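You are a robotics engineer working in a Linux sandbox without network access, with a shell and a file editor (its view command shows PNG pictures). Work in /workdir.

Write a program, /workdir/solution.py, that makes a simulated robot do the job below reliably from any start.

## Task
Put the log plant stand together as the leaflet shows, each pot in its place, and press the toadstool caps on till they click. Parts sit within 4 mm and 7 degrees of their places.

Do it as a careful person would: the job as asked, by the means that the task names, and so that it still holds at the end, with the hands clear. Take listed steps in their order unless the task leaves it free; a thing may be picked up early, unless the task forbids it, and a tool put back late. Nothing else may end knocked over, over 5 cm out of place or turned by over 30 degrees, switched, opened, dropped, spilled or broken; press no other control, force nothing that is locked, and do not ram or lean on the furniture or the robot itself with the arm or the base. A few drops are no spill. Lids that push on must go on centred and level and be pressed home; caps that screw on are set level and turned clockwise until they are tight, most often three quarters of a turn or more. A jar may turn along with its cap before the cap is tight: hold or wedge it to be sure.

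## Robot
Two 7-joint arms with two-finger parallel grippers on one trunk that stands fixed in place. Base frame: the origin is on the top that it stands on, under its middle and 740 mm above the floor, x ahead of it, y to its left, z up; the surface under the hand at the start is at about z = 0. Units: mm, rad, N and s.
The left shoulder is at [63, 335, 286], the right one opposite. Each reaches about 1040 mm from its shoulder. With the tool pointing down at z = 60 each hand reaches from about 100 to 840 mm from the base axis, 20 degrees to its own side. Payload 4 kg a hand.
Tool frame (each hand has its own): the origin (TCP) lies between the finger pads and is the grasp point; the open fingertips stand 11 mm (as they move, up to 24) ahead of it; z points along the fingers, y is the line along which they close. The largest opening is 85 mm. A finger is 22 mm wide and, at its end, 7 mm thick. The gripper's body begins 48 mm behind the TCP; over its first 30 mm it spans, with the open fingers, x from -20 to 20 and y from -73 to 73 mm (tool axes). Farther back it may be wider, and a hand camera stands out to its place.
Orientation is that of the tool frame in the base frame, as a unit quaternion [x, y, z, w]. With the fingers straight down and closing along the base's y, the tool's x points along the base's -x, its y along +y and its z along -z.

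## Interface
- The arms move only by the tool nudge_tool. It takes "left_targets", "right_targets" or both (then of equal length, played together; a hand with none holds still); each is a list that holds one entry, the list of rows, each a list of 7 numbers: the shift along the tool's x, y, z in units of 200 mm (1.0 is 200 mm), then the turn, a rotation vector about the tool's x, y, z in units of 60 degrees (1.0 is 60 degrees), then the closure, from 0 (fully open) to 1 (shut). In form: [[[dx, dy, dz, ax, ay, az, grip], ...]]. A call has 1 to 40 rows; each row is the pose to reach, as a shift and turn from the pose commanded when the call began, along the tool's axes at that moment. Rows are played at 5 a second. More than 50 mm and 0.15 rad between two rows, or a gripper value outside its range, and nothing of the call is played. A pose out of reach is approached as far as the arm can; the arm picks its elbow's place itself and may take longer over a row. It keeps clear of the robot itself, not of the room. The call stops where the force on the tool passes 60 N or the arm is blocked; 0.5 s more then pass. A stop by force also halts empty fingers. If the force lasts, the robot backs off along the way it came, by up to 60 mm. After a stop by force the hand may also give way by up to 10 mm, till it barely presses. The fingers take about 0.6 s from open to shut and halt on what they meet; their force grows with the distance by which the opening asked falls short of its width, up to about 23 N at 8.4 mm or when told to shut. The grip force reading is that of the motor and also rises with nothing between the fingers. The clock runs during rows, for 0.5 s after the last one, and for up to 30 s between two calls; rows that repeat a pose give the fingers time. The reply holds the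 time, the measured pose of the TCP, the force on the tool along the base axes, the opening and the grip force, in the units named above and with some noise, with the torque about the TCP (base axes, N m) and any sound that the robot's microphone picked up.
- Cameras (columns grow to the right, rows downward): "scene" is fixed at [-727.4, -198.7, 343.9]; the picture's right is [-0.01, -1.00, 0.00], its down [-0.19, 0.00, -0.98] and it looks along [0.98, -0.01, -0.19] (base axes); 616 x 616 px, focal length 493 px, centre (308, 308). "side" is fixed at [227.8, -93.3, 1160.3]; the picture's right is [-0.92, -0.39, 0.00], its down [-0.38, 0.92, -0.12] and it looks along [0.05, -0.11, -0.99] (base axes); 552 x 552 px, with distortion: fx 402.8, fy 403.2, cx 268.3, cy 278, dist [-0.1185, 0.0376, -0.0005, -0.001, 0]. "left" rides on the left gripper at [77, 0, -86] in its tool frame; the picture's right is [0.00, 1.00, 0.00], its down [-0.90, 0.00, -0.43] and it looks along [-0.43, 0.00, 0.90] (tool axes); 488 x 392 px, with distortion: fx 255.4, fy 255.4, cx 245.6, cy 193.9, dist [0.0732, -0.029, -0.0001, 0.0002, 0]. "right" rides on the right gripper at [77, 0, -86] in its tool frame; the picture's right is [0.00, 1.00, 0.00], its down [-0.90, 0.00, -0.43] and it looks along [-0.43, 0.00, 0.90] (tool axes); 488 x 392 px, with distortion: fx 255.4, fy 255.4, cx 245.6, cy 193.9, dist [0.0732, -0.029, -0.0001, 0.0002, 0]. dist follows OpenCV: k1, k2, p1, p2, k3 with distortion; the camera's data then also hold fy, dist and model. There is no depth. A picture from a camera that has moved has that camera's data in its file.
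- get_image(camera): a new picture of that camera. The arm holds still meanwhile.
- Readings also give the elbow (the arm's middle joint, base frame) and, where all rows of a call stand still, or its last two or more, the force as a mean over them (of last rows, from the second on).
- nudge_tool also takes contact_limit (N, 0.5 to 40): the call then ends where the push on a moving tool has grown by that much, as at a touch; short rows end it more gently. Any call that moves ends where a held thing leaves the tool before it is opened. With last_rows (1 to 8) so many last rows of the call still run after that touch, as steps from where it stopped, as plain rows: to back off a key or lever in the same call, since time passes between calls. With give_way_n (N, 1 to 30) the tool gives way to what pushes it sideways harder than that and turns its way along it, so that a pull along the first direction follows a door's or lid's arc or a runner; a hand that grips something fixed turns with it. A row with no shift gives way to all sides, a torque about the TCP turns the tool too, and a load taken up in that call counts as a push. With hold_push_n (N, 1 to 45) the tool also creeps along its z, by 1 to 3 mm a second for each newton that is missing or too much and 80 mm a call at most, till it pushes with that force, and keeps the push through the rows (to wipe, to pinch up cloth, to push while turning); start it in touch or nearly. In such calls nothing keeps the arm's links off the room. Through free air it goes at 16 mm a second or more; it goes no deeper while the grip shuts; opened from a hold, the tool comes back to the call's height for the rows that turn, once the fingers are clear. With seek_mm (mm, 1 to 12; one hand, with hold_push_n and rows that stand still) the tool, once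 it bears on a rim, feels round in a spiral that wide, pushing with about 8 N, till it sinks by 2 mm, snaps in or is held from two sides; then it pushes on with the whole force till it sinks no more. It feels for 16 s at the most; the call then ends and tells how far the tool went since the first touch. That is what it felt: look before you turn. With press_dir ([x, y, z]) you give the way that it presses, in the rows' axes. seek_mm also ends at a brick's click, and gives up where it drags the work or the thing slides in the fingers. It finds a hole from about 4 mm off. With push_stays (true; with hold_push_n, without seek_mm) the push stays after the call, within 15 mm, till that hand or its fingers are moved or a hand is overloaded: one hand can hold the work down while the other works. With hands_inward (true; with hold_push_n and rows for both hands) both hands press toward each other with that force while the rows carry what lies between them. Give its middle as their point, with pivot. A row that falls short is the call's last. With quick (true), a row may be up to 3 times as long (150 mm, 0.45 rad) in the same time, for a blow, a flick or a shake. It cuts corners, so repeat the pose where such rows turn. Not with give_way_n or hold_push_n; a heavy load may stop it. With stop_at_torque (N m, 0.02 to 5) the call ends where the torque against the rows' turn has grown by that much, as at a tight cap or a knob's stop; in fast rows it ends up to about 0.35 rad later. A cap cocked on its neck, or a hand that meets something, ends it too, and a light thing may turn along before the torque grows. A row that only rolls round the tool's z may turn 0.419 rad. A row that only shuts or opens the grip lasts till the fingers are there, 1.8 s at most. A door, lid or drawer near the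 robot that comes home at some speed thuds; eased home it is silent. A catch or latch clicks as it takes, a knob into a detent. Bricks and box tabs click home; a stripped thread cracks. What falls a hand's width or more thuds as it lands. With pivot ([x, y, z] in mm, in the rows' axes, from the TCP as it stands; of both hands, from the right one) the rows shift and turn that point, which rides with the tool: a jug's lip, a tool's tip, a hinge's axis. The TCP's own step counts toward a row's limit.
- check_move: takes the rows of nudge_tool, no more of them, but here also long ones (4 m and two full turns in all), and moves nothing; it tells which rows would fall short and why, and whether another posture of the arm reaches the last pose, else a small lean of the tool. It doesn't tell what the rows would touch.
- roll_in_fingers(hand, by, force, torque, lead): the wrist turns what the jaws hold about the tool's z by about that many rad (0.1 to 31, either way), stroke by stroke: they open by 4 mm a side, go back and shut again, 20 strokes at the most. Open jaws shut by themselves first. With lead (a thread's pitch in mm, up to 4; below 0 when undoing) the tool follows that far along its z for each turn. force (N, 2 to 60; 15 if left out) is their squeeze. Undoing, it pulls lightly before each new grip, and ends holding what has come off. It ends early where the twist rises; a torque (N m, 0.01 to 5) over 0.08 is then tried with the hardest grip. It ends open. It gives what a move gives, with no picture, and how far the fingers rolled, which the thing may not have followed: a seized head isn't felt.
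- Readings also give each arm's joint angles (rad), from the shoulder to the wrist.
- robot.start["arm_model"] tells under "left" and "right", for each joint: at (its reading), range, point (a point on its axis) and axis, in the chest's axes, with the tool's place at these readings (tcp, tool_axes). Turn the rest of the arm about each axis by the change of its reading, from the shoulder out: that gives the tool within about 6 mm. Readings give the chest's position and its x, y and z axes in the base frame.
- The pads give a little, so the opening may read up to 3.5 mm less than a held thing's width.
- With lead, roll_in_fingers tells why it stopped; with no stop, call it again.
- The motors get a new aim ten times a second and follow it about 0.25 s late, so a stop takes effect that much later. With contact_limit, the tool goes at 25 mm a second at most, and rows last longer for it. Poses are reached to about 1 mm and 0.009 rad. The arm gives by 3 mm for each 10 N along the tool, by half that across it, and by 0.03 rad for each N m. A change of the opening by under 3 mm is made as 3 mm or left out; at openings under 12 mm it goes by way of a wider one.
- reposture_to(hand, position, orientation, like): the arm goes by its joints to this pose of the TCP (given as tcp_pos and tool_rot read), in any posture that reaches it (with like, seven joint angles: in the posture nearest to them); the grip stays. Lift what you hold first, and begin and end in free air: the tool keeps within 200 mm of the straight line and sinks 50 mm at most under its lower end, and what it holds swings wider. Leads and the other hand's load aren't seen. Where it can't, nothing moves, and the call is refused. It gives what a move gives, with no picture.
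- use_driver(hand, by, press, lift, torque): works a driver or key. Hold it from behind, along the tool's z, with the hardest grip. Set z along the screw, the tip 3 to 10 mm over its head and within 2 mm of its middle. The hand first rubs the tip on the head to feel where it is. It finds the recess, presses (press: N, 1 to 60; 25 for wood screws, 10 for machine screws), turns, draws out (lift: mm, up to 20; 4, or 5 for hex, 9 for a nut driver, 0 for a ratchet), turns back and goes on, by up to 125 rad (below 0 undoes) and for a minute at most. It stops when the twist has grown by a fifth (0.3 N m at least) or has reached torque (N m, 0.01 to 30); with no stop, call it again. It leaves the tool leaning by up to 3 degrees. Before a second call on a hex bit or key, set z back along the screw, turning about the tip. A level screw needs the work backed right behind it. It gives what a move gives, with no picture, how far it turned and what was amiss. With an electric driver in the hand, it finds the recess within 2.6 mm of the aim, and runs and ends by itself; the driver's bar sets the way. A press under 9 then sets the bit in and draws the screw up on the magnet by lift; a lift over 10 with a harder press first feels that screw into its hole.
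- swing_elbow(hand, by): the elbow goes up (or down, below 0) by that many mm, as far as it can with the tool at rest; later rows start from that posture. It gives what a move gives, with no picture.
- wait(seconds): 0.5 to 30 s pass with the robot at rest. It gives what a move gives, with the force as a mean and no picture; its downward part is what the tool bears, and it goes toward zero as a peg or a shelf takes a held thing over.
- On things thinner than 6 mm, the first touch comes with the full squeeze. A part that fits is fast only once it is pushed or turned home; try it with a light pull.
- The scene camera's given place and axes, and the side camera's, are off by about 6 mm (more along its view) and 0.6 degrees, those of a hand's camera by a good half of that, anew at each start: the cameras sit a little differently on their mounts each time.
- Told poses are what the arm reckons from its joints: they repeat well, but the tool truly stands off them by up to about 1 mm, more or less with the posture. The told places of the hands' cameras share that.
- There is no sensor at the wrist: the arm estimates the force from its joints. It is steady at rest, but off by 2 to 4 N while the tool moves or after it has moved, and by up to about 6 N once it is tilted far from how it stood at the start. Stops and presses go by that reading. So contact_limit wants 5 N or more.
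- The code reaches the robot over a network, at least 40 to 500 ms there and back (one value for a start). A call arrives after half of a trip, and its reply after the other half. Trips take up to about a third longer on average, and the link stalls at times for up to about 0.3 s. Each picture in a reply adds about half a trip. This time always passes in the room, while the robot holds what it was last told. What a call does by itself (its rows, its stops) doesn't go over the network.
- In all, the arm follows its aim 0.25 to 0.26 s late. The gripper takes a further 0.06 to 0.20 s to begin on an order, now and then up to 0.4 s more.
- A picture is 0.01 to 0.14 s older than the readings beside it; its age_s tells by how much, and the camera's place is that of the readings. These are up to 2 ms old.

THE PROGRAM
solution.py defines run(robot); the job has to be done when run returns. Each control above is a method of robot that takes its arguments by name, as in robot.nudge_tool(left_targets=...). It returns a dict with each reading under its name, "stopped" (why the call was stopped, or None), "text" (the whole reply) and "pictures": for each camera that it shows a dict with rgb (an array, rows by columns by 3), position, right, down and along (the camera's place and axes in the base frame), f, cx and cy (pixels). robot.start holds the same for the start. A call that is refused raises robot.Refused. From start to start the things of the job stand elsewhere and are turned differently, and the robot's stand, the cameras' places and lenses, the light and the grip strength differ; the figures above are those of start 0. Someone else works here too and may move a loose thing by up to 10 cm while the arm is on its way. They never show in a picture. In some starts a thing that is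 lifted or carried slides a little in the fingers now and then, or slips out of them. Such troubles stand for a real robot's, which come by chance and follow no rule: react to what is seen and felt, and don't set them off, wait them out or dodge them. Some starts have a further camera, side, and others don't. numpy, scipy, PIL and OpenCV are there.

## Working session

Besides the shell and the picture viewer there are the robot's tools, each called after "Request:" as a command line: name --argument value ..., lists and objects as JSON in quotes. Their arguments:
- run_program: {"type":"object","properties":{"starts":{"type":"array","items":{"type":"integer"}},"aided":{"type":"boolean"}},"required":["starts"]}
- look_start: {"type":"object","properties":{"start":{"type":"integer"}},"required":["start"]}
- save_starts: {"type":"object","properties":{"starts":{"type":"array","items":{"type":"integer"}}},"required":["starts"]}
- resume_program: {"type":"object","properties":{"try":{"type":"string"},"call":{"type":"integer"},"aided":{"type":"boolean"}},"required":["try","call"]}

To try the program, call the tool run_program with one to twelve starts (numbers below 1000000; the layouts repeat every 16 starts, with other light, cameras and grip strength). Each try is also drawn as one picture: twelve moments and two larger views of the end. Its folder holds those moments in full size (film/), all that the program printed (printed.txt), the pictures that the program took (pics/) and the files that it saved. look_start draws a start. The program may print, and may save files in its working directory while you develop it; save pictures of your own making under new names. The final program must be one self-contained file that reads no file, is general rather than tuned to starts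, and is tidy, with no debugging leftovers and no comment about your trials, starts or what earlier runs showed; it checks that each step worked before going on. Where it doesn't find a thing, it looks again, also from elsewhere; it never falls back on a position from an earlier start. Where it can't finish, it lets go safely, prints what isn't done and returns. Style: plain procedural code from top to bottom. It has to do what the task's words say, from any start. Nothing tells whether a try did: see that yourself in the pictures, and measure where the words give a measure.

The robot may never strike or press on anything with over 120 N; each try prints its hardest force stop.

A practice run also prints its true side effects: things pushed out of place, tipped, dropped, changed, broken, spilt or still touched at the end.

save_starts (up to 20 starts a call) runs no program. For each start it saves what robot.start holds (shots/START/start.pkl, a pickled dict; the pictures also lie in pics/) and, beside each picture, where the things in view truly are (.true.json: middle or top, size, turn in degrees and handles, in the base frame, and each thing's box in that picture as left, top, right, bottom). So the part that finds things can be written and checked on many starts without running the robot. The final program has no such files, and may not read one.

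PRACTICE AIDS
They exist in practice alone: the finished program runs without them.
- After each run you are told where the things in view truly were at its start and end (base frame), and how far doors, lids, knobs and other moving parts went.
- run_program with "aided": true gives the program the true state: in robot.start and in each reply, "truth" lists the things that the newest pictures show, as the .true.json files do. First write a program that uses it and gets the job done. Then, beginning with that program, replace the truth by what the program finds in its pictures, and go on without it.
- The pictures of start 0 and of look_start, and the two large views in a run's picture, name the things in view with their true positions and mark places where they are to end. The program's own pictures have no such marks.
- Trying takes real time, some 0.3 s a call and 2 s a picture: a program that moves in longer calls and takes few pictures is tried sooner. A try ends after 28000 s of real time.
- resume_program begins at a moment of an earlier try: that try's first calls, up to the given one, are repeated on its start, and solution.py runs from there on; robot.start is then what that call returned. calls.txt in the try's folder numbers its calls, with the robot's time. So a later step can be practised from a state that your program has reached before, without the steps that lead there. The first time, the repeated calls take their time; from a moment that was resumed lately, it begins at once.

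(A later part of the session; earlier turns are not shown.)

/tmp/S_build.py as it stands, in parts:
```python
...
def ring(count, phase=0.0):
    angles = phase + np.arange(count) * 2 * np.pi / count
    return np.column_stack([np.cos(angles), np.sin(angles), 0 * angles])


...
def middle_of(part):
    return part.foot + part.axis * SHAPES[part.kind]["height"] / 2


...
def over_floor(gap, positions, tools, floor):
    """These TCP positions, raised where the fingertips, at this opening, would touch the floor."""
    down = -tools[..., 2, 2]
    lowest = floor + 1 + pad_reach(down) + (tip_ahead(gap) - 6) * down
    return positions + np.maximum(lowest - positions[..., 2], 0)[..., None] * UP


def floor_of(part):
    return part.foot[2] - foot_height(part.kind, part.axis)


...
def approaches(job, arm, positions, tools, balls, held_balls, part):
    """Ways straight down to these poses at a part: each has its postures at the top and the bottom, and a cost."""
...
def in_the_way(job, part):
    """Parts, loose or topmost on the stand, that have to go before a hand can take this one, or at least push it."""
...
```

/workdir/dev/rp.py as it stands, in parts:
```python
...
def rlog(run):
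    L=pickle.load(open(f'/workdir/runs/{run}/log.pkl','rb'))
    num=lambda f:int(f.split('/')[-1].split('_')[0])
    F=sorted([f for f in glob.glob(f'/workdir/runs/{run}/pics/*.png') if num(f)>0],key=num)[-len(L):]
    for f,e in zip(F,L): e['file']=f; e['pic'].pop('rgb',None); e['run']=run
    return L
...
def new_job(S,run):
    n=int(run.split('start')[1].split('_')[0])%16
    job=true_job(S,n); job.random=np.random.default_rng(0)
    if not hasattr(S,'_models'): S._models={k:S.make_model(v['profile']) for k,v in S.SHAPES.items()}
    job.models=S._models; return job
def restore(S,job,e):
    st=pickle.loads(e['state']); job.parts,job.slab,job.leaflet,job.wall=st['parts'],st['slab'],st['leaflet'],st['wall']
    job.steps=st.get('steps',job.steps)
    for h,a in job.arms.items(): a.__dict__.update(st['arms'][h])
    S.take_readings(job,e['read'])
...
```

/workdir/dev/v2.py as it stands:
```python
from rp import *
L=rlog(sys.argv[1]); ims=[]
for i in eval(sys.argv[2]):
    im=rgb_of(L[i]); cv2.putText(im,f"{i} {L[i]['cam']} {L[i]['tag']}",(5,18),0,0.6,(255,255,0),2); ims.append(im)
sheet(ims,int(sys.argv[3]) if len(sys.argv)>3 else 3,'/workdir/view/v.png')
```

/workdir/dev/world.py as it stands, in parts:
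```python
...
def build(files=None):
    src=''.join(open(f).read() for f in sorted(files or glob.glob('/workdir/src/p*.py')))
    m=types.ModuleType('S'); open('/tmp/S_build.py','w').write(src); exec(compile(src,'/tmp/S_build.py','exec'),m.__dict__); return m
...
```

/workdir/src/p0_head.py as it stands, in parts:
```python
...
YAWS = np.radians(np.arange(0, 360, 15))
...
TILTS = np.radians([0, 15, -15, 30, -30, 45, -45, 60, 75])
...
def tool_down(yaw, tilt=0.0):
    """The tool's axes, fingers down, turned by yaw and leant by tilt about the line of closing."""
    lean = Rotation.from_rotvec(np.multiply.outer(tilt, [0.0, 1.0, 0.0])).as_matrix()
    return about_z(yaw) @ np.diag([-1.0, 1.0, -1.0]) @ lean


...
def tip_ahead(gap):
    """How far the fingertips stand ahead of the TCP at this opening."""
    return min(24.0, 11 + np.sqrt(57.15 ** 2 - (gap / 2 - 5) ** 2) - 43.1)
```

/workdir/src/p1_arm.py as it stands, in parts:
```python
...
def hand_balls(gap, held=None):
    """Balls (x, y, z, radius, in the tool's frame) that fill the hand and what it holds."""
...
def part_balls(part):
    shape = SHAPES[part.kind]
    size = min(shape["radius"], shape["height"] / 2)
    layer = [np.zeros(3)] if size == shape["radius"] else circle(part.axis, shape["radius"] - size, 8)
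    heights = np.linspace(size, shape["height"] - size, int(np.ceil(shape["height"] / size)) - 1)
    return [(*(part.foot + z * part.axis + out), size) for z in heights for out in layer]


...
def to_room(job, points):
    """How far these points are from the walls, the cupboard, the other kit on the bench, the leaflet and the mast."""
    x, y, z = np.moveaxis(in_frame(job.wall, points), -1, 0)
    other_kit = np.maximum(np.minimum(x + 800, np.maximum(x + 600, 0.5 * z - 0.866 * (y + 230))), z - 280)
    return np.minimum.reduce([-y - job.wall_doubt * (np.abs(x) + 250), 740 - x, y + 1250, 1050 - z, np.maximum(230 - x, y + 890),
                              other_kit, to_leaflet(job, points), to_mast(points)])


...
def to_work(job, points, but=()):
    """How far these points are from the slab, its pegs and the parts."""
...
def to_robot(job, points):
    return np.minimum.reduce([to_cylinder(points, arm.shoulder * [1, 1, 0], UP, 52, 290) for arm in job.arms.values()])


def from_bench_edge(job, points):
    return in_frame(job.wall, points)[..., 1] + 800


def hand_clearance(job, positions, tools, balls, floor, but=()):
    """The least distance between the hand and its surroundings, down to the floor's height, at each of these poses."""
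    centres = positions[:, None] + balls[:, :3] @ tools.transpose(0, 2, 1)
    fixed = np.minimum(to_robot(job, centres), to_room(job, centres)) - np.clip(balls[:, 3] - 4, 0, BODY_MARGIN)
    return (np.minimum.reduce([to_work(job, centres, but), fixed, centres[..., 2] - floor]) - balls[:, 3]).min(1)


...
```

```bash
cd /workdir; for s in 130 137; do echo == $s; grep -n "TAKE OFF\|INJECT\|FOUND\|Setback\|is_seated False\|toadstool mid.* tilt \(1[0-9][0-9]\|[1-9][0-9]\) e" runs/025_start$s/printed.txt | cut -c1-210 | head -60; done
```

```text
== 130
108:  FOUND cpu 12.3 missing [] visited [] hunches []
312:>> TAKE OFF 3 pic 65
366:>> TAKE OFF 2 pic 79
380:INJECT [  84. -139.  126.] lean 42.0
383:Setback: injected drop of the toadstool
477:      toadstool mid [241.  31.  17.] tilt 78 e0.86 c0.48 s2.7 err [ 0.9 -0.5  0.4] tilt 78
478:  FOUND cpu 10.8 missing ['toadstool'] visited [] hunches [[241.0, 31.0, 17.0]]
488:      toadstool mid [240.  32.  16.] tilt 77 e0.77 c0.61 s3.0 err [ 0.5  0.3 -0.1] tilt 78
489:    best moved [ 0.  -0.2 -0.4] toadstool mid [240.  32.  16.] tilt 77 e0.78 c0.61 s3.0 err [ 0.5  0.2 -0.5] tilt 78
490:  FOUND cpu 3.1 missing [] visited [[241.  31.  17.]] hunches [] 
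491:      toadstool mid [240.  32.  16.] tilt 77 e0.78 c0.61 s3.0 err [ 0.5  0.2 -0.5] tilt 78
504:    best moved [ 0.1 -0.1 -0.6] toadstool mid [240.  32.  15.] tilt 80 e1.13 c0.65 s1.0 err [ 0.6  0.1 -1.1] tilt 78
508:    fit 5 moved [ 1.3  0.9 -0.1] toadstool mid [243.  27.  17.] tilt 83 e1.04 c0.68 s1.0 err [ 1.2 -3.9  1.1] tilt 78
511:    fit 1 moved [ 0.   0.  -0.1] toadstool mid [242.  27. 109.] tilt 83 e1.12 c0.68 s1.0 err [ 1.7 -3.7  0.8] tilt 78
512:    fit 3 moved [ 0.6  0.5 -1.8] toadstool mid [243.  28. 107.] tilt 76 e1.18 c0.73 s1.0 err [ 2.4 -3.2 -0.9] tilt 78
522:    best moved [ 26.6 -14.8   0.4] toadstool mid [166.  72.  28.] tilt 180 e0.22 c0.06 s1.0 err [-6.7 11.7 12.1] tilt 78
523:Setback: the toadstool is not where it was
614:      toadstool mid [174.  60.  16.] tilt 79 e0.96 c0.45 s3.0 err [ 1.2 -0.   0.1] tilt 78
615:  FOUND cpu 6.4 missing ['toadstool'] visited [] hunches [[174.0, 60.0, 16.0]]
627:      toadstool mid [173.  61.  16.] tilt 78 e0.75 c0.61 s3.0 err [ 0.5  0.8 -0.1] tilt 78
628:    best moved [ 0.  -0.2 -0.4] toadstool mid [174.  61.  16.] tilt 78 e0.76 c0.62 s3.0 err [ 0.5  0.7 -0.5] tilt 78
629:  FOUND cpu 1.9 missing [] visited [[174.  60.  16.]] hunches [] 
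630:      toadstool mid [174.  61.  16.] tilt 78 e0.76 c0.62 s3.0 err [ 0.5  0.7 -0.5] tilt 78
639:    best moved [-0.2 -1.1 -0.1] toadstool mid [173.  60.  16.] tilt 79 e1.08 c0.66 s1.0 err [ 0.3 -0.5 -0.6] tilt 78
643:    fit 5 moved [0.9 0.1 0.1] toadstool mid [174.  58.  16.] tilt 77 e1.07 c0.71 s1.0 err [ 0.2 -1.8 -0.2] tilt 78
646:    fit 1 moved [0.  0.  0.4] toadstool mid [174.  58. 107.] tilt 76 e0.63 c0.69 s1.0 err [ 1.4 -2.   0.4] tilt 78
647:    fit 3 moved [0.2 1.4 0.2] toadstool mid [175.  59. 107.] tilt 77 e0.63 c0.72 s1.0 err [ 1.7 -0.6  0.3] tilt 78
698:>> TAKE OFF 1 pic 148
717:INJECT [ 258. -122.  147.] lean 20.0
720:Setback: injected drop of the toadstool
813:      toadstool mid [ 234. -138.   43.] tilt 81 e0.75 c0.37 s3.0 err [-1.2 -0.9 -0.3] tilt 78
814:  FOUND cpu 7.5 missing ['toadstool'] visited [] hunches [[234.0, -138.0, 43.0]]
824:      toadstool mid [ 235. -137.   43.] tilt 80 e0.87 c0.43 s3.0 err [ 0.   0.1 -0.1] tilt 78
825:    best moved [-0.  -0.  -0.3] toadstool mid [ 235. -137.   43.] tilt 80 e0.85 c0.43 s3.0 err [ 0.   0.  -0.4] tilt 78
826:  FOUND cpu 2.4 missing [] visited [[ 234. -138.   43.]] hunches [] 
827:      toadstool mid [ 235. -137.   43.] tilt 80 e0.85 c0.43 s3.0 err [ 0.   0.  -0.4] tilt 78
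832:    best moved [-1.  -0.8 -0.6] toadstool mid [ 234. -138.   42.] tilt 80 e0.76 c0.31 s1.0 err [-1.  -0.8 -1. ] tilt 78
836:    fit 5 moved [-1.6 -2.1 -0.2] toadstool mid [ 230. -136.   43.] tilt 80 e0.92 c0.45 s1.0 err [-4.   0.  -0.4] tilt 78
839:    fit 1 moved [ 0.   0.  -0.6] toadstool mid [ 231. -137.  133.] tilt 80 e0.47 c0.42 s1.0 err [-3.  -1.2 -1.2] tilt 78
840:    fit 3 moved [-6.4 -3.6 -4.6] toadstool mid [ 225. -140.  129.] tilt 78 e0.50 c0.53 s1.0 err [-9.4 -4.8 -5.2] tilt 78
886:>> TAKE OFF 0 pic 189
899:INJECT [ 463. -474.  118.] lean 21.0
902:Setback: injected drop of the toadstool
1005:      toadstool mid [ 444. -522.   28.] tilt 180 e0.18 c0.30 s2.9 err [-0.1 -1.2  3.8] tilt 123
1006:  FOUND cpu 9.8 missing ['toadstool'] visited [] hunches [[444.0, -522.0, 28.0]]
1018:  FOUND cpu 2.5 missing ['toadstool'] visited [[ 444. -522.   28.]] hunches []
1035:  FOUND cpu 2.6 missing ['toadstool'] visited [[-335.  163.   15.]] hunches []
1044:  FOUND cpu 2.4 missing ['toadstool'] visited [[ 729. -555.   15.]] hunches []
1057:  FOUND cpu 2.8 missing ['toadstool'] visited [[-145.  482.   15.]] hunches []
1083:  FOUND cpu 2.6 missing ['toadstool'] visited [[-122.   -6.   15.]] hunches []
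1096:  FOUND cpu 3.0 missing ['toadstool'] visited [[ 474. -386.   15.]] hunches []
1110:  FOUND cpu 3.2 missing ['toadstool'] visited [[175. 165.  15.]] hunches []
1128:  FOUND cpu 3.1 missing ['toadstool'] visited [[ 727. -215.   15.]] hunches []
1139:  FOUND cpu 2.4 missing ['toadstool'] visited [[ 494. -237.   15.]] hunches []
1240:      toadstool mid [ 448. -512.   28.] tilt 180 e0.16 c0.25 s2.4 err [3.8 9.2 3.8] tilt 123
1241:  FOUND cpu 7.1 missing ['toadstool'] visited [] hunches [[448.0, -512.0, 28.0]]
1252:  FOUND cpu 1.7 missing ['toadstool'] visited [[ 448. -512.   28.]] hunches []
1266:  FOUND cpu 1.8 missing ['toadstool'] visited [[-335.  205.   15.]] hunches []
1280:  FOUND cpu 1.7 missing ['toadstool'] visited [[ 727. -215.   15.]] hunches []
1295:  FOUND cpu 1.8 missing ['toadstool'] visited [[-101.   15.   15.]] hunches []
== 137
121:  FOUND cpu 8.9 missing [] visited [] hunches []
315:>> TAKE OFF 3 pic 68
371:>> TAKE OFF 2 pic 82
385:INJECT [ 132. -164.  124.] lean 38.0
388:Setback: injected drop of the toadstool
476:      toadstool mid [232. -28.  16.] tilt 78 e0.72 c0.54 s2.5 err [ 0.7 -0.1  0.1] tilt 78
477:  FOUND cpu 10.4 missing ['toadstool'] visited [] hunches [[232.0, -28.0, 16.0]]
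490:      toadstool mid [231. -28.  17.] tilt 78 e0.84 c0.64 s3.0 err [ 0.1 -0.2  0.6] tilt 78
491:    best moved [0.  0.  0.1] toadstool mid [231. -28.  17.] tilt 78 e0.85 c0.64 s3.0 err [ 0.1 -0.2  0.7] tilt 78
492:  FOUND cpu 3.4 missing [] visited [[232. -28.  16.]] hunches [] 
493:      toadstool mid [231. -28.  17.] tilt 78 e0.85 c0.64 s3.0 err [ 0.1 -0.2  0.7] tilt 78
505:    best moved [-0.9  0.6 -0.1] toadstool mid [230. -27.  17.] tilt 80 e1.08 c0.63 s1.0 err [-0.7  0.4  0.6] tilt 78
509:    fit 5 moved [ 1.   1.8 -0.1] toadstool mid [234. -29.  17.] tilt 80 e1.04 c0.70 s1.0 err [ 2.2 -0.7  0.4] tilt 78
512:    fit 1 moved [0.  0.  0.2] toadstool mid [234. -29. 109.] tilt 80 e1.06 c0.72 s1.0 err [ 2.6 -0.5  0.5] tilt 78
513:    fit 3 moved [-0.7 -0.5 -0.8] toadstool mid [233. -30. 108.] tilt 74 e1.11 c0.76 s1.0 err [ 1.9 -1.  -0.5] tilt 78
567:>> TAKE OFF 1 pic 125
582:INJECT [ 316. -181.  148.] lean 25.0
585:Setback: injected drop of the toadstool
676:      toadstool mid [131. -79.  16.] tilt 79 e0.80 c0.57 s3.0 err [0.4 1.  0.1] tilt 78
677:  FOUND cpu 6.9 missing ['toadstool'] visited [] hunches [[131.0, -79.0, 16.0]]
692:      toadstool mid [131. -80.  17.] tilt 79 e0.96 c0.58 s3.0 err [ 0.6 -0.1  0.3] tilt 78
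693:    best moved [ 0.1  0.  -0. ] toadstool mid [131. -80.  17.] tilt 79 e0.96 c0.58 s3.0 err [ 0.6 -0.   0.3] tilt 78
694:  FOUND cpu 3.1 missing [] visited [[131. -79.  16.]] hunches [] 
695:      toadstool mid [131. -80.  17.] tilt 79 e0.96 c0.58 s3.0 err [ 0.6 -0.   0.3] tilt 78
701:    best moved [-0.6  0.2  0. ] toadstool mid [131. -80.  17.] tilt 79 e1.09 c0.63 s1.0 err [0.1 0.2 0.3] tilt 78
705:    fit 5 moved [-1.   1.4 -0.1] toadstool mid [125. -81.  17.] tilt 76 e0.76 c0.58 s1.0 err [-4.5 -0.8 -0.7] tilt 78
708:    fit 1 moved [0.  0.  0.1] toadstool mid [124. -80. 108.] tilt 77 e0.82 c0.53 s1.0 err [-4.8 -0.4  0.8] tilt 78
709:    fit 3 moved [-0.4  1.3 -1.4] toadstool mid [124. -79. 107.] tilt 74 e0.88 c0.60 s1.0 err [-5.3  0.9 -0.8] tilt 78
720:    best moved [  3.2  12.3 -11.3] toadstool mid [ 255. -501.   17.] tilt 78 e0.11 c-0.81 s1.0 err [ 10.1 -28.3   0.4] tilt 77
721:Setback: the toadstool is not where it was
831:      toadstool mid [ 246. -473.   16.] tilt 78 e0.83 c0.43 s3.0 err [ 0.5 -0.6 -0.2] tilt 77
832:  FOUND cpu 7.3 missing ['toadstool'] visited [] hunches [[246.0, -473.0, 16.0]]
841:      toadstool mid [ 246. -473.   17.] tilt 78 e0.92 c0.54 s3.0 err [ 1.1 -0.1  0.3] tilt 77
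842:    best moved [0. 0. 0.] toadstool mid [ 246. -473.   17.] tilt 78 e0.92 c0.54 s3.0 err [ 1.1 -0.1  0.3] tilt 77
843:  FOUND cpu 2.0 missing [] visited [[ 246. -473.   16.]] hunches [] 
844:      toadstool mid [ 246. -473.   17.] tilt 78 e0.92 c0.54 s3.0 err [ 1.1 -0.1  0.3] tilt 77
869:    fit 5 moved [-1.8  0.3 -0.1] toadstool mid [ 355. -278.   55.] tilt 11 e0.96 c0.48 s3.0 err [-3.3 -0.3 -0.3] tilt 0
962:      toadstool mid [ 208. -495.   16.] tilt 80 e0.88 c0.42 s3.0 err [ 0.1 -1.2 -0.5] tilt 78
963:  FOUND cpu 9.7 missing ['toadstool'] visited [] hunches [[208.0, -495.0, 16.0]]
971:      toadstool mid [ 209. -494.   16.] tilt 77 e0.87 c0.52 s3.0 err [ 0.5 -0.2 -0.2] tilt 78
972:    best moved [-0.1  0.  -0.4] toadstool mid [ 209. -494.   16.] tilt 78 e0.87 c0.53 s3.0 err [ 0.3 -0.2 -0.6] tilt 78
973:  FOUND cpu 2.7 missing [] visited [[ 208. -495.   16.]] hunches [] 
974:      toadstool mid [ 209. -494.   16.] tilt 78 e0.87 c0.53 s3.0 err [ 0.3 -0.2 -0.6] tilt 78
982:    best moved [ 0.8 -1.4 -1.1] toadstool mid [ 209. -496.   15.] tilt 81 e1.16 c0.60 s1.0 err [ 1.1 -1.5 -1.7] tilt 78
986:    fit 5 moved [-0.1 -0.7 -0.3] toadstool mid [ 211. -497.   14.] tilt 79 e1.04 c0.53 s1.0 err [ 2.3 -2.5 -2.5] tilt 78
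989:    fit 1 moved [ 0.   0.  -0.2] toadstool mid [ 211. -496.  106.] tilt 79 e1.32 c0.51 s1.0 err [ 2.5 -2.1 -2.4] tilt 78
990:    fit 3 moved [ 0.3 -0.2 -0.7] toadstool mid [ 211. -496.  105.] tilt 80 e1.32 c0.51 s1.0 err [ 2.8 -2.3 -2.8] tilt 78
999:    best moved [ 36.6 -10.5 -11.1] toadstool mid [ 360. -540.   17.] tilt 77 e0.73 c0.60 s1.0 err [-0.6  0.4  0.6] tilt 78
1000:  SIGHT changed toadstool mid [ 360. -540.   17.] tilt 77 err [-0.6  0.4  0.6] tilt 78
1010:    best moved [-0.1 -0.2 -0.4] toadstool mid [ 360. -540.   16.] tilt 79 e1.01 c0.56 s1.0 err [-0.8  0.2  0.1] tilt 78
1014:    fit 5 moved [-2.7  0.6 -0.5] toadstool mid [ 361. -536.   17.] tilt 77 e1.02 c0.60 s1.0 err [0.3 3.2 0.7] tilt 78
1017:    fit 1 moved [0.  0.  0.5] toadstool mid [ 361. -537.  108.] tilt 77 e1.05 c0.63 s1.0 err [-0.2  2.6  0.9] tilt 78
1018:    fit 3 moved [-0.9  0.3  0.1] toadstool mid [ 360. -536.  108.] tilt 77 e1.03 c0.64 s1.0 err [-1.   2.9  0.6] tilt 78
1065:>> TAKE OFF 0 pic 231
1081:INJECT [ 179. -102.  124.] lean 39.0
1084:Setback: injected drop of the toadstool
1176:      toadstool mid [ 10. -62.  16.] tilt 78 e0.81 c0.47 s1.6 err [-1.5  0.3 -0.1] tilt 78
1177:  FOUND cpu 8.1 missing ['toadstool'] visited [] hunches [[10.0, -62.0, 16.0]]
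1192:      toadstool mid [ 10. -62.  17.] tilt 78 e0.85 c0.59 s2.4 err [-0.9  1.2  0.2] tilt 78
1193:    best moved [-0.1 -0.3  0. ] toadstool mid [ 10. -62.  17.] tilt 80 e0.84 c0.58 s2.5 err [-1.   0.9  0.3] tilt 78
```

```bash
cd /workdir; sed -n 500,524p runs/025_start130/printed.txt | cut -c1-230; echo; sed -n 698,722p runs/025_start137/printed.txt | cut -c1-230; echo; sed -n 984,1000p runs/025_start137/printed.txt | cut -c1-230; grep -h "is_seated.*toadstool" -B2 runs/025_*/printed.txt | grep -v "^--" | awk '/fit 2/{a=$0} /fit 5/{b=$0} /is_seated/{match(a,/e[0-9.-]+ c[0-9.-]+ s[0-9.]+/); x=substr(a,RSTART,RLENGTH); match(b,/tilt [0-9]+ e[0-9.-]+ c[0-9.-]+ s[0-9.]+/); print $2,x,"|",substr(b,RSTART,RLENGTH)}' | sort -k2 | awk 'NR<=32 || NR%25==0'
```

```text
    374 repos l 736.0 [138.3, 1.9, 421.6] F [3.5, 1.6, 1.9] gap 52.9 0.2 0.01   
    375 repos l 738.1 [196.2, -21.4, 277.7] F [1.5, 0.6, 3.0] gap 52.9 0.1 0.02   
    376 repos l 740.1 [223.6, 13.3, 124.6] F [-2.9, 0.2, 2.3] gap 52.9 0.0 0.02   
  way 864 ('left', 'tilt', -30, 'cost', 4.1, 'lift', 90) cpu 0.6
    best moved [ 0.1 -0.1 -0.6] toadstool mid [240.  32.  15.] tilt 80 e1.13 c0.65 s1.0 err [ 0.6  0.1 -1.1] tilt 78
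    378 nudge l 742.5 [223.1, 13.5, 75.5] F [-2.9, 2.1, 2.2] gap 52.9 0.0    
    380 nudge l 745.9 [223.7, 12.5, 32.9] F [-1.4, 3.7, 3.7] gap 52.9 0.1  {'contact_limit': 10}  
    382 nudge l 748.3 [223.9, 12.3, 33.3] F [-1.4, 3.2, 3.6] gap 40.0 22.3    
    fit 5 moved [ 1.3  0.9 -0.1] toadstool mid [243.  27.  17.] tilt 83 e1.04 c0.68 s1.0 err [ 1.2 -3.9  1.1] tilt 78
    384 nudge l 750.6 [223.2, 12.7, 125.1] F [-1.0, 0.9, -0.2] gap 40.0 22.6    
>> set_down pic 110
    fit 1 moved [ 0.   0.  -0.1] toadstool mid [242.  27. 109.] tilt 83 e1.12 c0.68 s1.0 err [ 1.7 -3.7  0.8] tilt 78
    fit 3 moved [ 0.6  0.5 -1.8] toadstool mid [243.  28. 107.] tilt 76 e1.18 c0.73 s1.0 err [ 2.4 -3.2 -0.9] tilt 78
    386 repos l 753.9 [215.9, 36.2, 119.1] F [-1.4, 0.4, 0.6] gap 40.0 22.6 0.02   
    387 repos l 756.0 [203.7, 55.0, 117.4] F [-2.6, 0.6, -0.4] gap 40.0 23.0 0.02   
    388 repos l 759.0 [173.4, 77.1, 118.7] F [-1.1, 1.4, -0.6] gap 40.0 23.4 0.04   
    389 repos l 762.0 [148.9, 78.0, 143.7] F [-1.6, 2.3, -1.5] gap 40.0 22.6 0.06   
  way 1505 ('left', 'tilt', 53, 'cost', 0.6, 'lift', 90) cpu 0.1
    390 nudge l 763.2 [149.1, 77.6, 78.7] F [-2.1, 2.5, -2.5] gap 40.0 22.5    
    391 nudge l 766.2 [149.2, 77.7, 55.7] F [-2.1, 1.5, 0.5] gap 40.0 22.0  {'contact_limit': 7}  STOP stopped in row 10 (left hand): contact
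    392 nudge l 767.5 [149.2, 77.7, 55.6] F [-1.9, 1.4, -0.7] gap 52.9 0.1    
    393 nudge l 769.0 [148.4, 78.1, 144.2] F [-0.7, 4.1, -2.3] gap 52.9 0.0    
    best moved [ 26.6 -14.8   0.4] toadstool mid [166.  72.  28.] tilt 180 e0.22 c0.06 s1.0 err [-6.7 11.7 12.1] tilt 78
Setback: the toadstool is not where it was
>> recover pic 112

    525 nudge l 957.0 [144.5, -99.1, 181.6] F [1.1, 0.9, -2.0] gap 52.9 0.0    
    526 repos l 958.8 [133.5, -101.3, 126.2] F [2.2, 1.3, 0.4] gap 52.9 0.1 0.03   
  way 267 ('left', 'tilt', -15, 'cost', 5.9, 'lift', 90) cpu 0.1
    best moved [-0.6  0.2  0. ] toadstool mid [131. -80.  17.] tilt 79 e1.09 c0.63 s1.0 err [0.1 0.2 0.3] tilt 78
    528 nudge l 960.7 [133.1, -101.2, 76.6] F [0.9, 0.7, 0.6] gap 52.4 0.1    
    530 nudge l 963.9 [132.8, -100.9, 35.9] F [2.3, 0.2, -0.1] gap 52.9 0.1  {'contact_limit': 10}  
    532 nudge l 966.1 [132.6, -101.2, 36.3] F [2.5, 0.5, -0.1] gap 40.0 26.8    
    fit 5 moved [-1.   1.4 -0.1] toadstool mid [125. -81.  17.] tilt 76 e0.76 c0.58 s1.0 err [-4.5 -0.8 -0.7] tilt 78
    534 nudge l 968.0 [132.6, -100.7, 127.7] F [0.6, 0.5, -1.1] gap 40.0 26.5    
>> set_down pic 157
    fit 1 moved [0.  0.  0.1] toadstool mid [124. -80. 108.] tilt 77 e0.82 c0.53 s1.0 err [-4.8 -0.4  0.8] tilt 78
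    fit 3 moved [-0.4  1.3 -1.4] toadstool mid [124. -79. 107.] tilt 74 e0.88 c0.60 s1.0 err [-5.3  0.9 -0.8] tilt 78
    536 repos l 971.7 [189.0, -209.9, 185.2] F [1.9, 1.2, 0.0] gap 40.0 27.0 0.07   
    537 repos l 973.7 [232.8, -275.6, 249.5] F [2.0, 1.9, -0.4] gap 40.0 27.0 0.02   
    538 repos l 975.9 [296.4, -322.2, 335.5] F [3.2, 0.7, 0.8] gap 40.0 26.1 0.06   
    539 repos l 978.2 [259.8, -444.5, 265.0] F [1.8, 1.3, 1.1] gap 40.0 26.5 0.06   
    540 repos l 980.5 [253.0, -498.0, 143.5] F [2.7, 1.8, 1.4] gap 40.0 27.1 0.14   
  way 788 ('left', 'tilt', 62, 'cost', 0.7, 'lift', 90) cpu 0.5
    541 nudge l 981.7 [252.6, -498.5, 79.6] F [1.7, 1.2, 1.1] gap 40.0 26.7    
    542 nudge l 984.5 [253.2, -499.3, 54.7] F [2.0, 0.8, 4.1] gap 40.0 26.6  {'contact_limit': 7}  
    543 nudge l 985.7 [252.7, -497.8, 51.1] F [1.9, 1.2, 2.2] gap 52.4 0.0    
    544 nudge l 987.2 [253.5, -498.2, 143.4] F [2.3, 0.1, 1.0] gap 52.4 0.1    
    best moved [  3.2  12.3 -11.3] toadstool mid [ 255. -501.   17.] tilt 78 e0.11 c-0.81 s1.0 err [ 10.1 -28.3   0.4] tilt 77
Setback: the toadstool is not where it was
>> recover pic 159

    745 nudge r 1389.9 [201.1, -488.2, 32.9] F [-0.9, -0.5, -0.3] gap 52.4 0.0  {'contact_limit': 10}  
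    747 nudge r 1392.4 [201.2, -488.3, 33.1] F [-0.9, -0.4, -0.2] gap 38.9 27.0    
    fit 5 moved [-0.1 -0.7 -0.3] toadstool mid [ 211. -497.   14.] tilt 79 e1.04 c0.53 s1.0 err [ 2.3 -2.5 -2.5] tilt 78
    749 nudge r 1394.3 [201.5, -487.8, 125.4] F [-0.1, -1.4, -1.8] gap 38.9 26.2    
>> set_down pic 215
    fit 1 moved [ 0.   0.  -0.2] toadstool mid [ 211. -496.  106.] tilt 79 e1.32 c0.51 s1.0 err [ 2.5 -2.1 -2.4] tilt 78
    fit 3 moved [ 0.3 -0.2 -0.7] toadstool mid [ 211. -496.  105.] tilt 80 e1.32 c0.51 s1.0 err [ 2.8 -2.3 -2.8] tilt 78
    751 repos r 1397.7 [223.1, -419.6, 128.7] F [-2.7, -3.1, -1.4] gap 38.9 26.5 0.01   
    752 repos r 1399.8 [276.5, -422.9, 177.7] F [-1.9, -3.2, -1.8] gap 38.9 25.8 0.02   
    753 repos r 1401.7 [315.3, -534.4, 140.2] F [-2.4, -4.6, 0.4] gap 38.9 26.6 0.02   
  way 738 ('right', 'tilt', 75, 'cost', 1.8, 'lift', 90) cpu 0.3
    754 nudge r 1403.6 [314.8, -535.5, 76.1] F [-2.1, -5.0, -1.8] gap 38.9 26.4    
    755 nudge r 1406.4 [315.0, -535.3, 47.4] F [-2.4, -3.4, -0.5] gap 38.9 26.4  {'contact_limit': 7}  
    756 nudge r 1407.7 [315.0, -535.2, 47.7] F [-2.4, -3.5, -0.3] gap 51.6 0.0    
    757 nudge r 1409.2 [314.9, -534.4, 141.1] F [-2.6, -5.1, -2.9] gap 51.6 0.0    
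    best moved [ 36.6 -10.5 -11.1] toadstool mid [ 360. -540.   17.] tilt 77 e0.73 c0.60 s1.0 err [-0.6  0.4  0.6] tilt 78
  SIGHT changed toadstool mid [ 360. -540.   17.] tilt 77 err [-0.6  0.4  0.6] tilt 78
True e0.78 c0.32 s1.9 | tilt 10 e0.85 c0.44 s1.9
True e0.78 c0.32 s3.0 | tilt 10 e0.87 c0.29 s3.0
True e0.80 c0.53 s1.0 | tilt 4 e1.03 c0.61 s1.0
True e0.81 c0.22 s3.0 | tilt 3 e0.92 c0.25 s3.0
True e0.82 c0.13 s3.0 | tilt 11 e0.84 c0.15 s3.0
True e0.82 c0.22 s3.0 | tilt 5 e0.91 c0.27 s3.0
True e0.83 c0.29 s3.0 | tilt 6 e0.88 c0.28 s3.0
True e0.84 c0.20 s3.0 | tilt 7 e0.83 c0.20 s3.0
True e0.85 c0.31 s3.0 | tilt 10 e0.85 c0.24 s3.0
True e0.87 c0.26 s3.0 | tilt 2 e0.92 c0.28 s3.0
True e0.87 c0.38 s3.0 | tilt 1 e0.92 c0.38 s3.0
True e0.88 c0.18 s3.0 | tilt 5 e0.96 c0.23 s3.0
True e0.88 c0.39 s2.9 | tilt 8 e0.93 c0.47 s2.9
True e0.88 c0.43 s3.0 | tilt 4 e0.97 c0.43 s3.0
True e0.88 c0.58 s1.0 | tilt 10 e0.89 c0.68 s1.0
True e0.89 c0.23 s3.0 | tilt 4 e0.90 c0.20 s3.0
True e0.89 c0.29 s3.0 | tilt 4 e0.90 c0.29 s3.0
True e0.89 c0.48 s1.0 | tilt 6 e1.03 c0.57 s1.0
True e0.90 c0.26 s3.0 | tilt 6 e0.97 c0.25 s3.0
True e0.90 c0.28 s3.0 | tilt 7 e0.89 c0.26 s3.0
True e0.90 c0.29 s3.0 | tilt 5 e0.90 c0.29 s3.0
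True e0.90 c0.30 s3.0 | tilt 4 e0.92 c0.28 s3.0
True e0.90 c0.37 s3.0 | tilt 2 e0.94 c0.36 s3.0
True e0.91 c0.25 s3.0 | tilt 5 e0.95 c0.27 s3.0
True e0.92 c0.22 s3.0 | tilt 3 e0.95 c0.22 s3.0
True e0.92 c0.25 s3.0 | tilt 1 e0.95 c0.25 s3.0
True e0.92 c0.35 s3.0 | tilt 3 e0.95 c0.37 s3.0
True e0.92 c0.38 s3.0 | tilt 4 e0.95 c0.42 s3.0
True e0.92 c0.40 s3.0 | tilt 10 e1.00 c0.45 s3.0
True e0.92 c0.43 s3.0 | tilt 11 e0.96 c0.48 s3.0
True e0.93 c0.26 s3.0 | tilt 10 e0.90 c0.26 s3.0
True e0.93 c0.26 s3.0 | tilt 3 e0.90 c0.25 s3.0
True e0.97 c0.46 s3.0 | tilt 5 e0.98 c0.45 s3.0
True e1.20 c0.53 s1.0 | tilt 3 e1.27 c0.57 s1.0
```

```bash
cd /workdir/dev; sed -n 1194,1215p ../runs/025_start137/printed.txt | cut -c1-200; python v2.py 025_start137 "[257,258,259]" 3
```

```text
  FOUND cpu 2.1 missing [] visited [[ 10. -62.  16.]] hunches [] 
      toadstool mid [ 10. -62.  17.] tilt 80 e0.84 c0.58 s2.5 err [-1.   0.9  0.3] tilt 78
>> fetch 4 ('toadstool', 'left', 27) pic 260
  plan_grips 0 cpu 0.2
  way 0 None cpu 0.0
  way 0 None cpu 0.0
  way 0 None cpu 0.0
Setback: no hand gets at the toadstool
>> recover pic 260
    904 wait r 1682.0 [22.8, -82.9, 181.8] F [0.9, -2.6, -1.0] gap 52.4 0.0  {'seconds': 2}  
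>> take_stock pic 260
>> look_round pic 260
    905 repos r 1684.8 [127.4, -75.2, 204.8] F [-0.9, -1.6, 0.0] gap 52.4 0.0 0.03   
    906 repos r 1687.3 [226.5, -108.2, 238.5] F [-0.1, -0.2, -2.1] gap 52.4 0.1 0.01   
    907 repos r 1690.0 [302.3, -177.9, 280.1] F [0.3, -0.1, -1.4] gap 52.4 0.0 0.01   
    909 repos r 1693.2 [313.8, -190.1, 276.1] F [-0.5, -0.8, -0.6] gap 52.4 0.1 0.02   
    910 repos r 1695.9 [331.2, -199.9, 275.5] F [-0.5, -0.9, -0.5] gap 52.4 0.1 0.04   
    911 repos r 1698.6 [355.2, -212.2, 277.3] F [0.5, -1.4, -1.2] gap 52.4 0.1 0.05   
    912 repos r 1701.4 [386.4, -226.9, 280.4] F [-0.4, -0.5, -1.6] gap 52.4 0.2 0.08   
    914 repos r 1703.8 [395.8, -203.1, 280.3] F [0.6, -2.1, -0.6] gap 52.4 0.0 0.03   
  slab [ 347.75 -196.48   -0.9 ] err [-0.2 -0.5 -0.8] n [128 115 127] sh [0.55 0.6  0.58] cpu 0.1
    fit 2 moved [0.7 0.4 0. ] toadstool mid [ 357. -278.   55.] tilt 0 e0.92 c0.35 s3.0 err [-0.8 -0.1 -0.2] tilt 0
```

View /workdir/view/v.png

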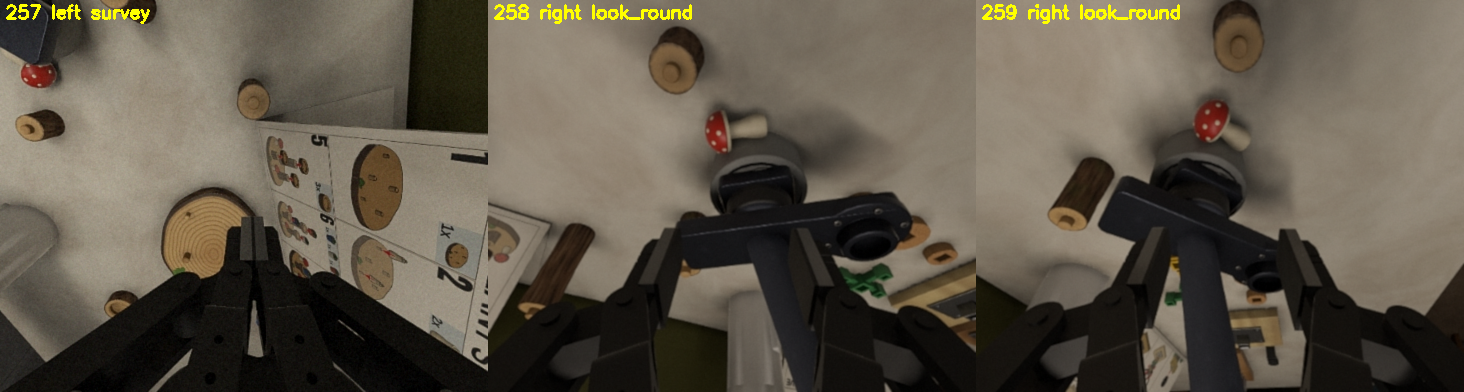

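```bash
cd /workdir/dev; cat > k1.py <<'E'
from rp import *
S=build(); L=rlog('025_start137'); job=new_job(S,'025_start137'); restore(S,job,L[260]); job.unease=1; job.tangles=0
part=[p for p in job.parts if p.kind=='toadstool' and p.step is None][0]; print(part.foot,part.axis)
own=np.array(S.part_balls(part)); shut=S.hand_balls(0); middle=S.middle_of(part); print(own)
for yaw,heading in zip(S.YAWS,S.ring(24)):
    centres = own[:, :3] + np.outer([0, 10, 20, 35, 55], heading)[:, None]
    gaps = [S.to_work(job, centres, [part]), S.to_room(job, centres), S.to_robot(job, centres), S.from_bench_edge(job, centres) - 90]
    room = (np.minimum.reduce(gaps) - own[:, 3]).min(1)
    ok=not room.min() < min(room[0], 5) - 2.5
    yaws,tilts=S.YAWS[::2],S.TILTS[1:8]
    tools = S.tool_down(yaw + np.repeat(yaws, len(tilts)), np.tile(tilts, len(yaws)))
    behind = np.max((middle - own[:, :3]) @ heading + own[:, 3]) + 19
    tips = middle * [1, 1, 0] - behind * heading
    positions = S.over_floor(0, tips - (S.tip_ahead(0) - 6) * tools[:, :, 2], tools, S.floor_of(part) + 2)
    c=np.min([S.hand_clearance(job, positions + t * 65*heading, tools, shut, 0, [part]) for t in (0.25, 0.5, 0.75, 1)], 0)
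    print(round(np.degrees(yaw)),room.round(),ok,'clear',(c>0).sum(),c.max().round(1),[len(S.approaches(job,a,positions[c>0],tools[c>0],shut,shut,None)) for a in job.arms.values()] if (c>0).any() else '')
print([ (p.kind) for p in S.in_the_way(job,part)])
E
python k1.py
```

```text
[-17.39 -58.62  11.62] [ 0.98 -0.12  0.18]
[[  1.67 -60.87  15.06  19.5 ]
 [ 18.29 -62.83  18.06  19.5 ]]
0 [-9. -8. -5.  2. 14.] True clear 1 0.8 [0, 0]
15 [ -9. -10. -10.  -7.   2.] True clear 2 1.3 [0, 0]
30 [ -9. -13. -15. -16. -10.] False clear 0 -1.8 
45 [ -9. -15. -20. -25. -23.] False clear 0 -7.8 
60 [ -9. -17. -24. -33. -35.] False clear 0 -12.4 
75 [ -9. -18. -27. -35. -36.] False clear 0 -18.7 
90 [ -9. -19. -29. -36. -38.] False clear 0 -20.1 
105 [ -9. -18. -28. -38. -38.] False clear 0 -18.7 
120 [ -9. -17. -25. -37. -38.] False clear 0 -16.4 
135 [ -9. -15. -21. -31. -38.] False clear 0 -12.3 
150 [ -9. -13. -17. -23. -24.] False clear 0 -7.1 
165 [ -9. -11. -12. -14. -10.] False clear 0 -3.7 
180 [-9. -8. -7. -4.  3.] True clear 2 1.0 [0, 0]
195 [-9. -6. -1.  4. 15.] True clear 2 1.4 [0, 0]
210 [-9. -3.  3. 12. 25.] True clear 0 -1.7 
225 [-9. -1.  7. 18. 30.] True clear 0 -9.1 
240 [-9.  0.  9. 17. 16.] True clear 0 -13.8 
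255 [-9.  1. 11.  9.  2.] True clear 0 -17.6 
270 [ -9.   1.  11.   2. -12.] False clear 0 -18.7 
285 [ -9.   1.  11.  -1. -21.] False clear 0 -20.0 
300 [ -9.   0.  10.  -0. -18.] False clear 0 -18.8 
315 [-9. -1.  7.  5. -7.] True clear 0 -16.7 
330 [-9. -3.  4. 13.  5.] True clear 0 -10.2 
345 [-9. -5. -0.  9. 19.] True clear 0 -2.8 
[]
```

```bash
cd /workdir/dev; cat > k2.py <<'E'
from rp import *
S=build(); L=rlog('025_start137'); job=new_job(S,'025_start137'); restore(S,job,L[260]); job.unease=1; job.tangles=0
part=[p for p in job.parts if p.kind=='toadstool' and p.step is None][0]
own=np.array(S.part_balls(part)); shut=S.hand_balls(0); middle=S.middle_of(part)
for parts in (job.parts,[part]):
  job.parts=parts
  for yaw,heading in zip(S.YAWS,S.ring(24)):
    if round(np.degrees(yaw)) not in(0,15,180,195,210,345): continue
    for side in (0,-8,8,-14,14):
        yaws,tilts=S.YAWS[::2],S.TILTS[1:8]
        tools = S.tool_down(yaw + np.repeat(yaws, len(tilts)), np.tile(tilts, len(yaws)))
        behind = np.max((middle - own[:, :3]) @ heading + own[:, 3]) + 19
        tips = middle * [1, 1, 0] - behind * heading+side*np.cross(S.UP,heading)
        positions = S.over_floor(0, tips - (S.tip_ahead(0) - 6) * tools[:, :, 2], tools, S.floor_of(part) + 2)
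        c=np.min([S.hand_clearance(job, positions + t * 65*heading, tools, shut, 0, [part]) for t in (0.25, 0.5, 0.75, 1)], 0)
        if (c>0).any(): print(len(parts),round(np.degrees(yaw)),side,'clear',(c>0).sum(),c.max().round(1),[len(S.approaches(job,a,positions[c>0],tools[c>0],shut,shut,None)) for a in job.arms.values()])
E
python k2.py
```

```text
11 0 0 clear 1 0.8 [0, 0]
11 0 -8 clear 2 3.1 [21, 9]
11 0 -14 clear 5 3.8 [33, 31]
11 15 0 clear 2 1.3 [0, 0]
11 15 -8 clear 9 3.7 [31, 15]
11 15 -14 clear 2 3.1 [26, 0]
11 180 0 clear 2 1.0 [0, 0]
11 180 8 clear 2 3.1 [13, 0]
11 180 14 clear 1 3.1 [13, 0]
11 195 0 clear 2 1.4 [0, 0]
11 195 8 clear 3 3.7 [14, 0]
11 195 14 clear 3 3.1 [30, 0]
11 210 8 clear 4 3.7 [0, 0]
11 210 14 clear 1 3.1 [0, 0]
11 345 -8 clear 4 0.6 [12, 11]
1 0 0 clear 8 1.8 [16, 0]
1 0 -8 clear 14 3.8 [61, 9]
1 0 -14 clear 19 3.8 [69, 31]
1 15 0 clear 11 2.2 [0, 19]
1 15 -8 clear 17 3.8 [31, 33]
1 15 -14 clear 20 3.8 [39, 32]
1 180 0 clear 10 2.1 [11, 18]
1 180 8 clear 16 3.8 [57, 14]
1 180 14 clear 21 3.8 [108, 12]
1 195 0 clear 10 2.6 [38, 0]
1 195 8 clear 14 3.8 [96, 15]
1 195 14 clear 20 3.8 [139, 50]
1 210 8 clear 12 3.8 [30, 13]
1 210 14 clear 16 3.8 [34, 14]
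1 345 -8 clear 14 3.8 [44, 33]
1 345 -14 clear 16 3.8 [68, 43]
```

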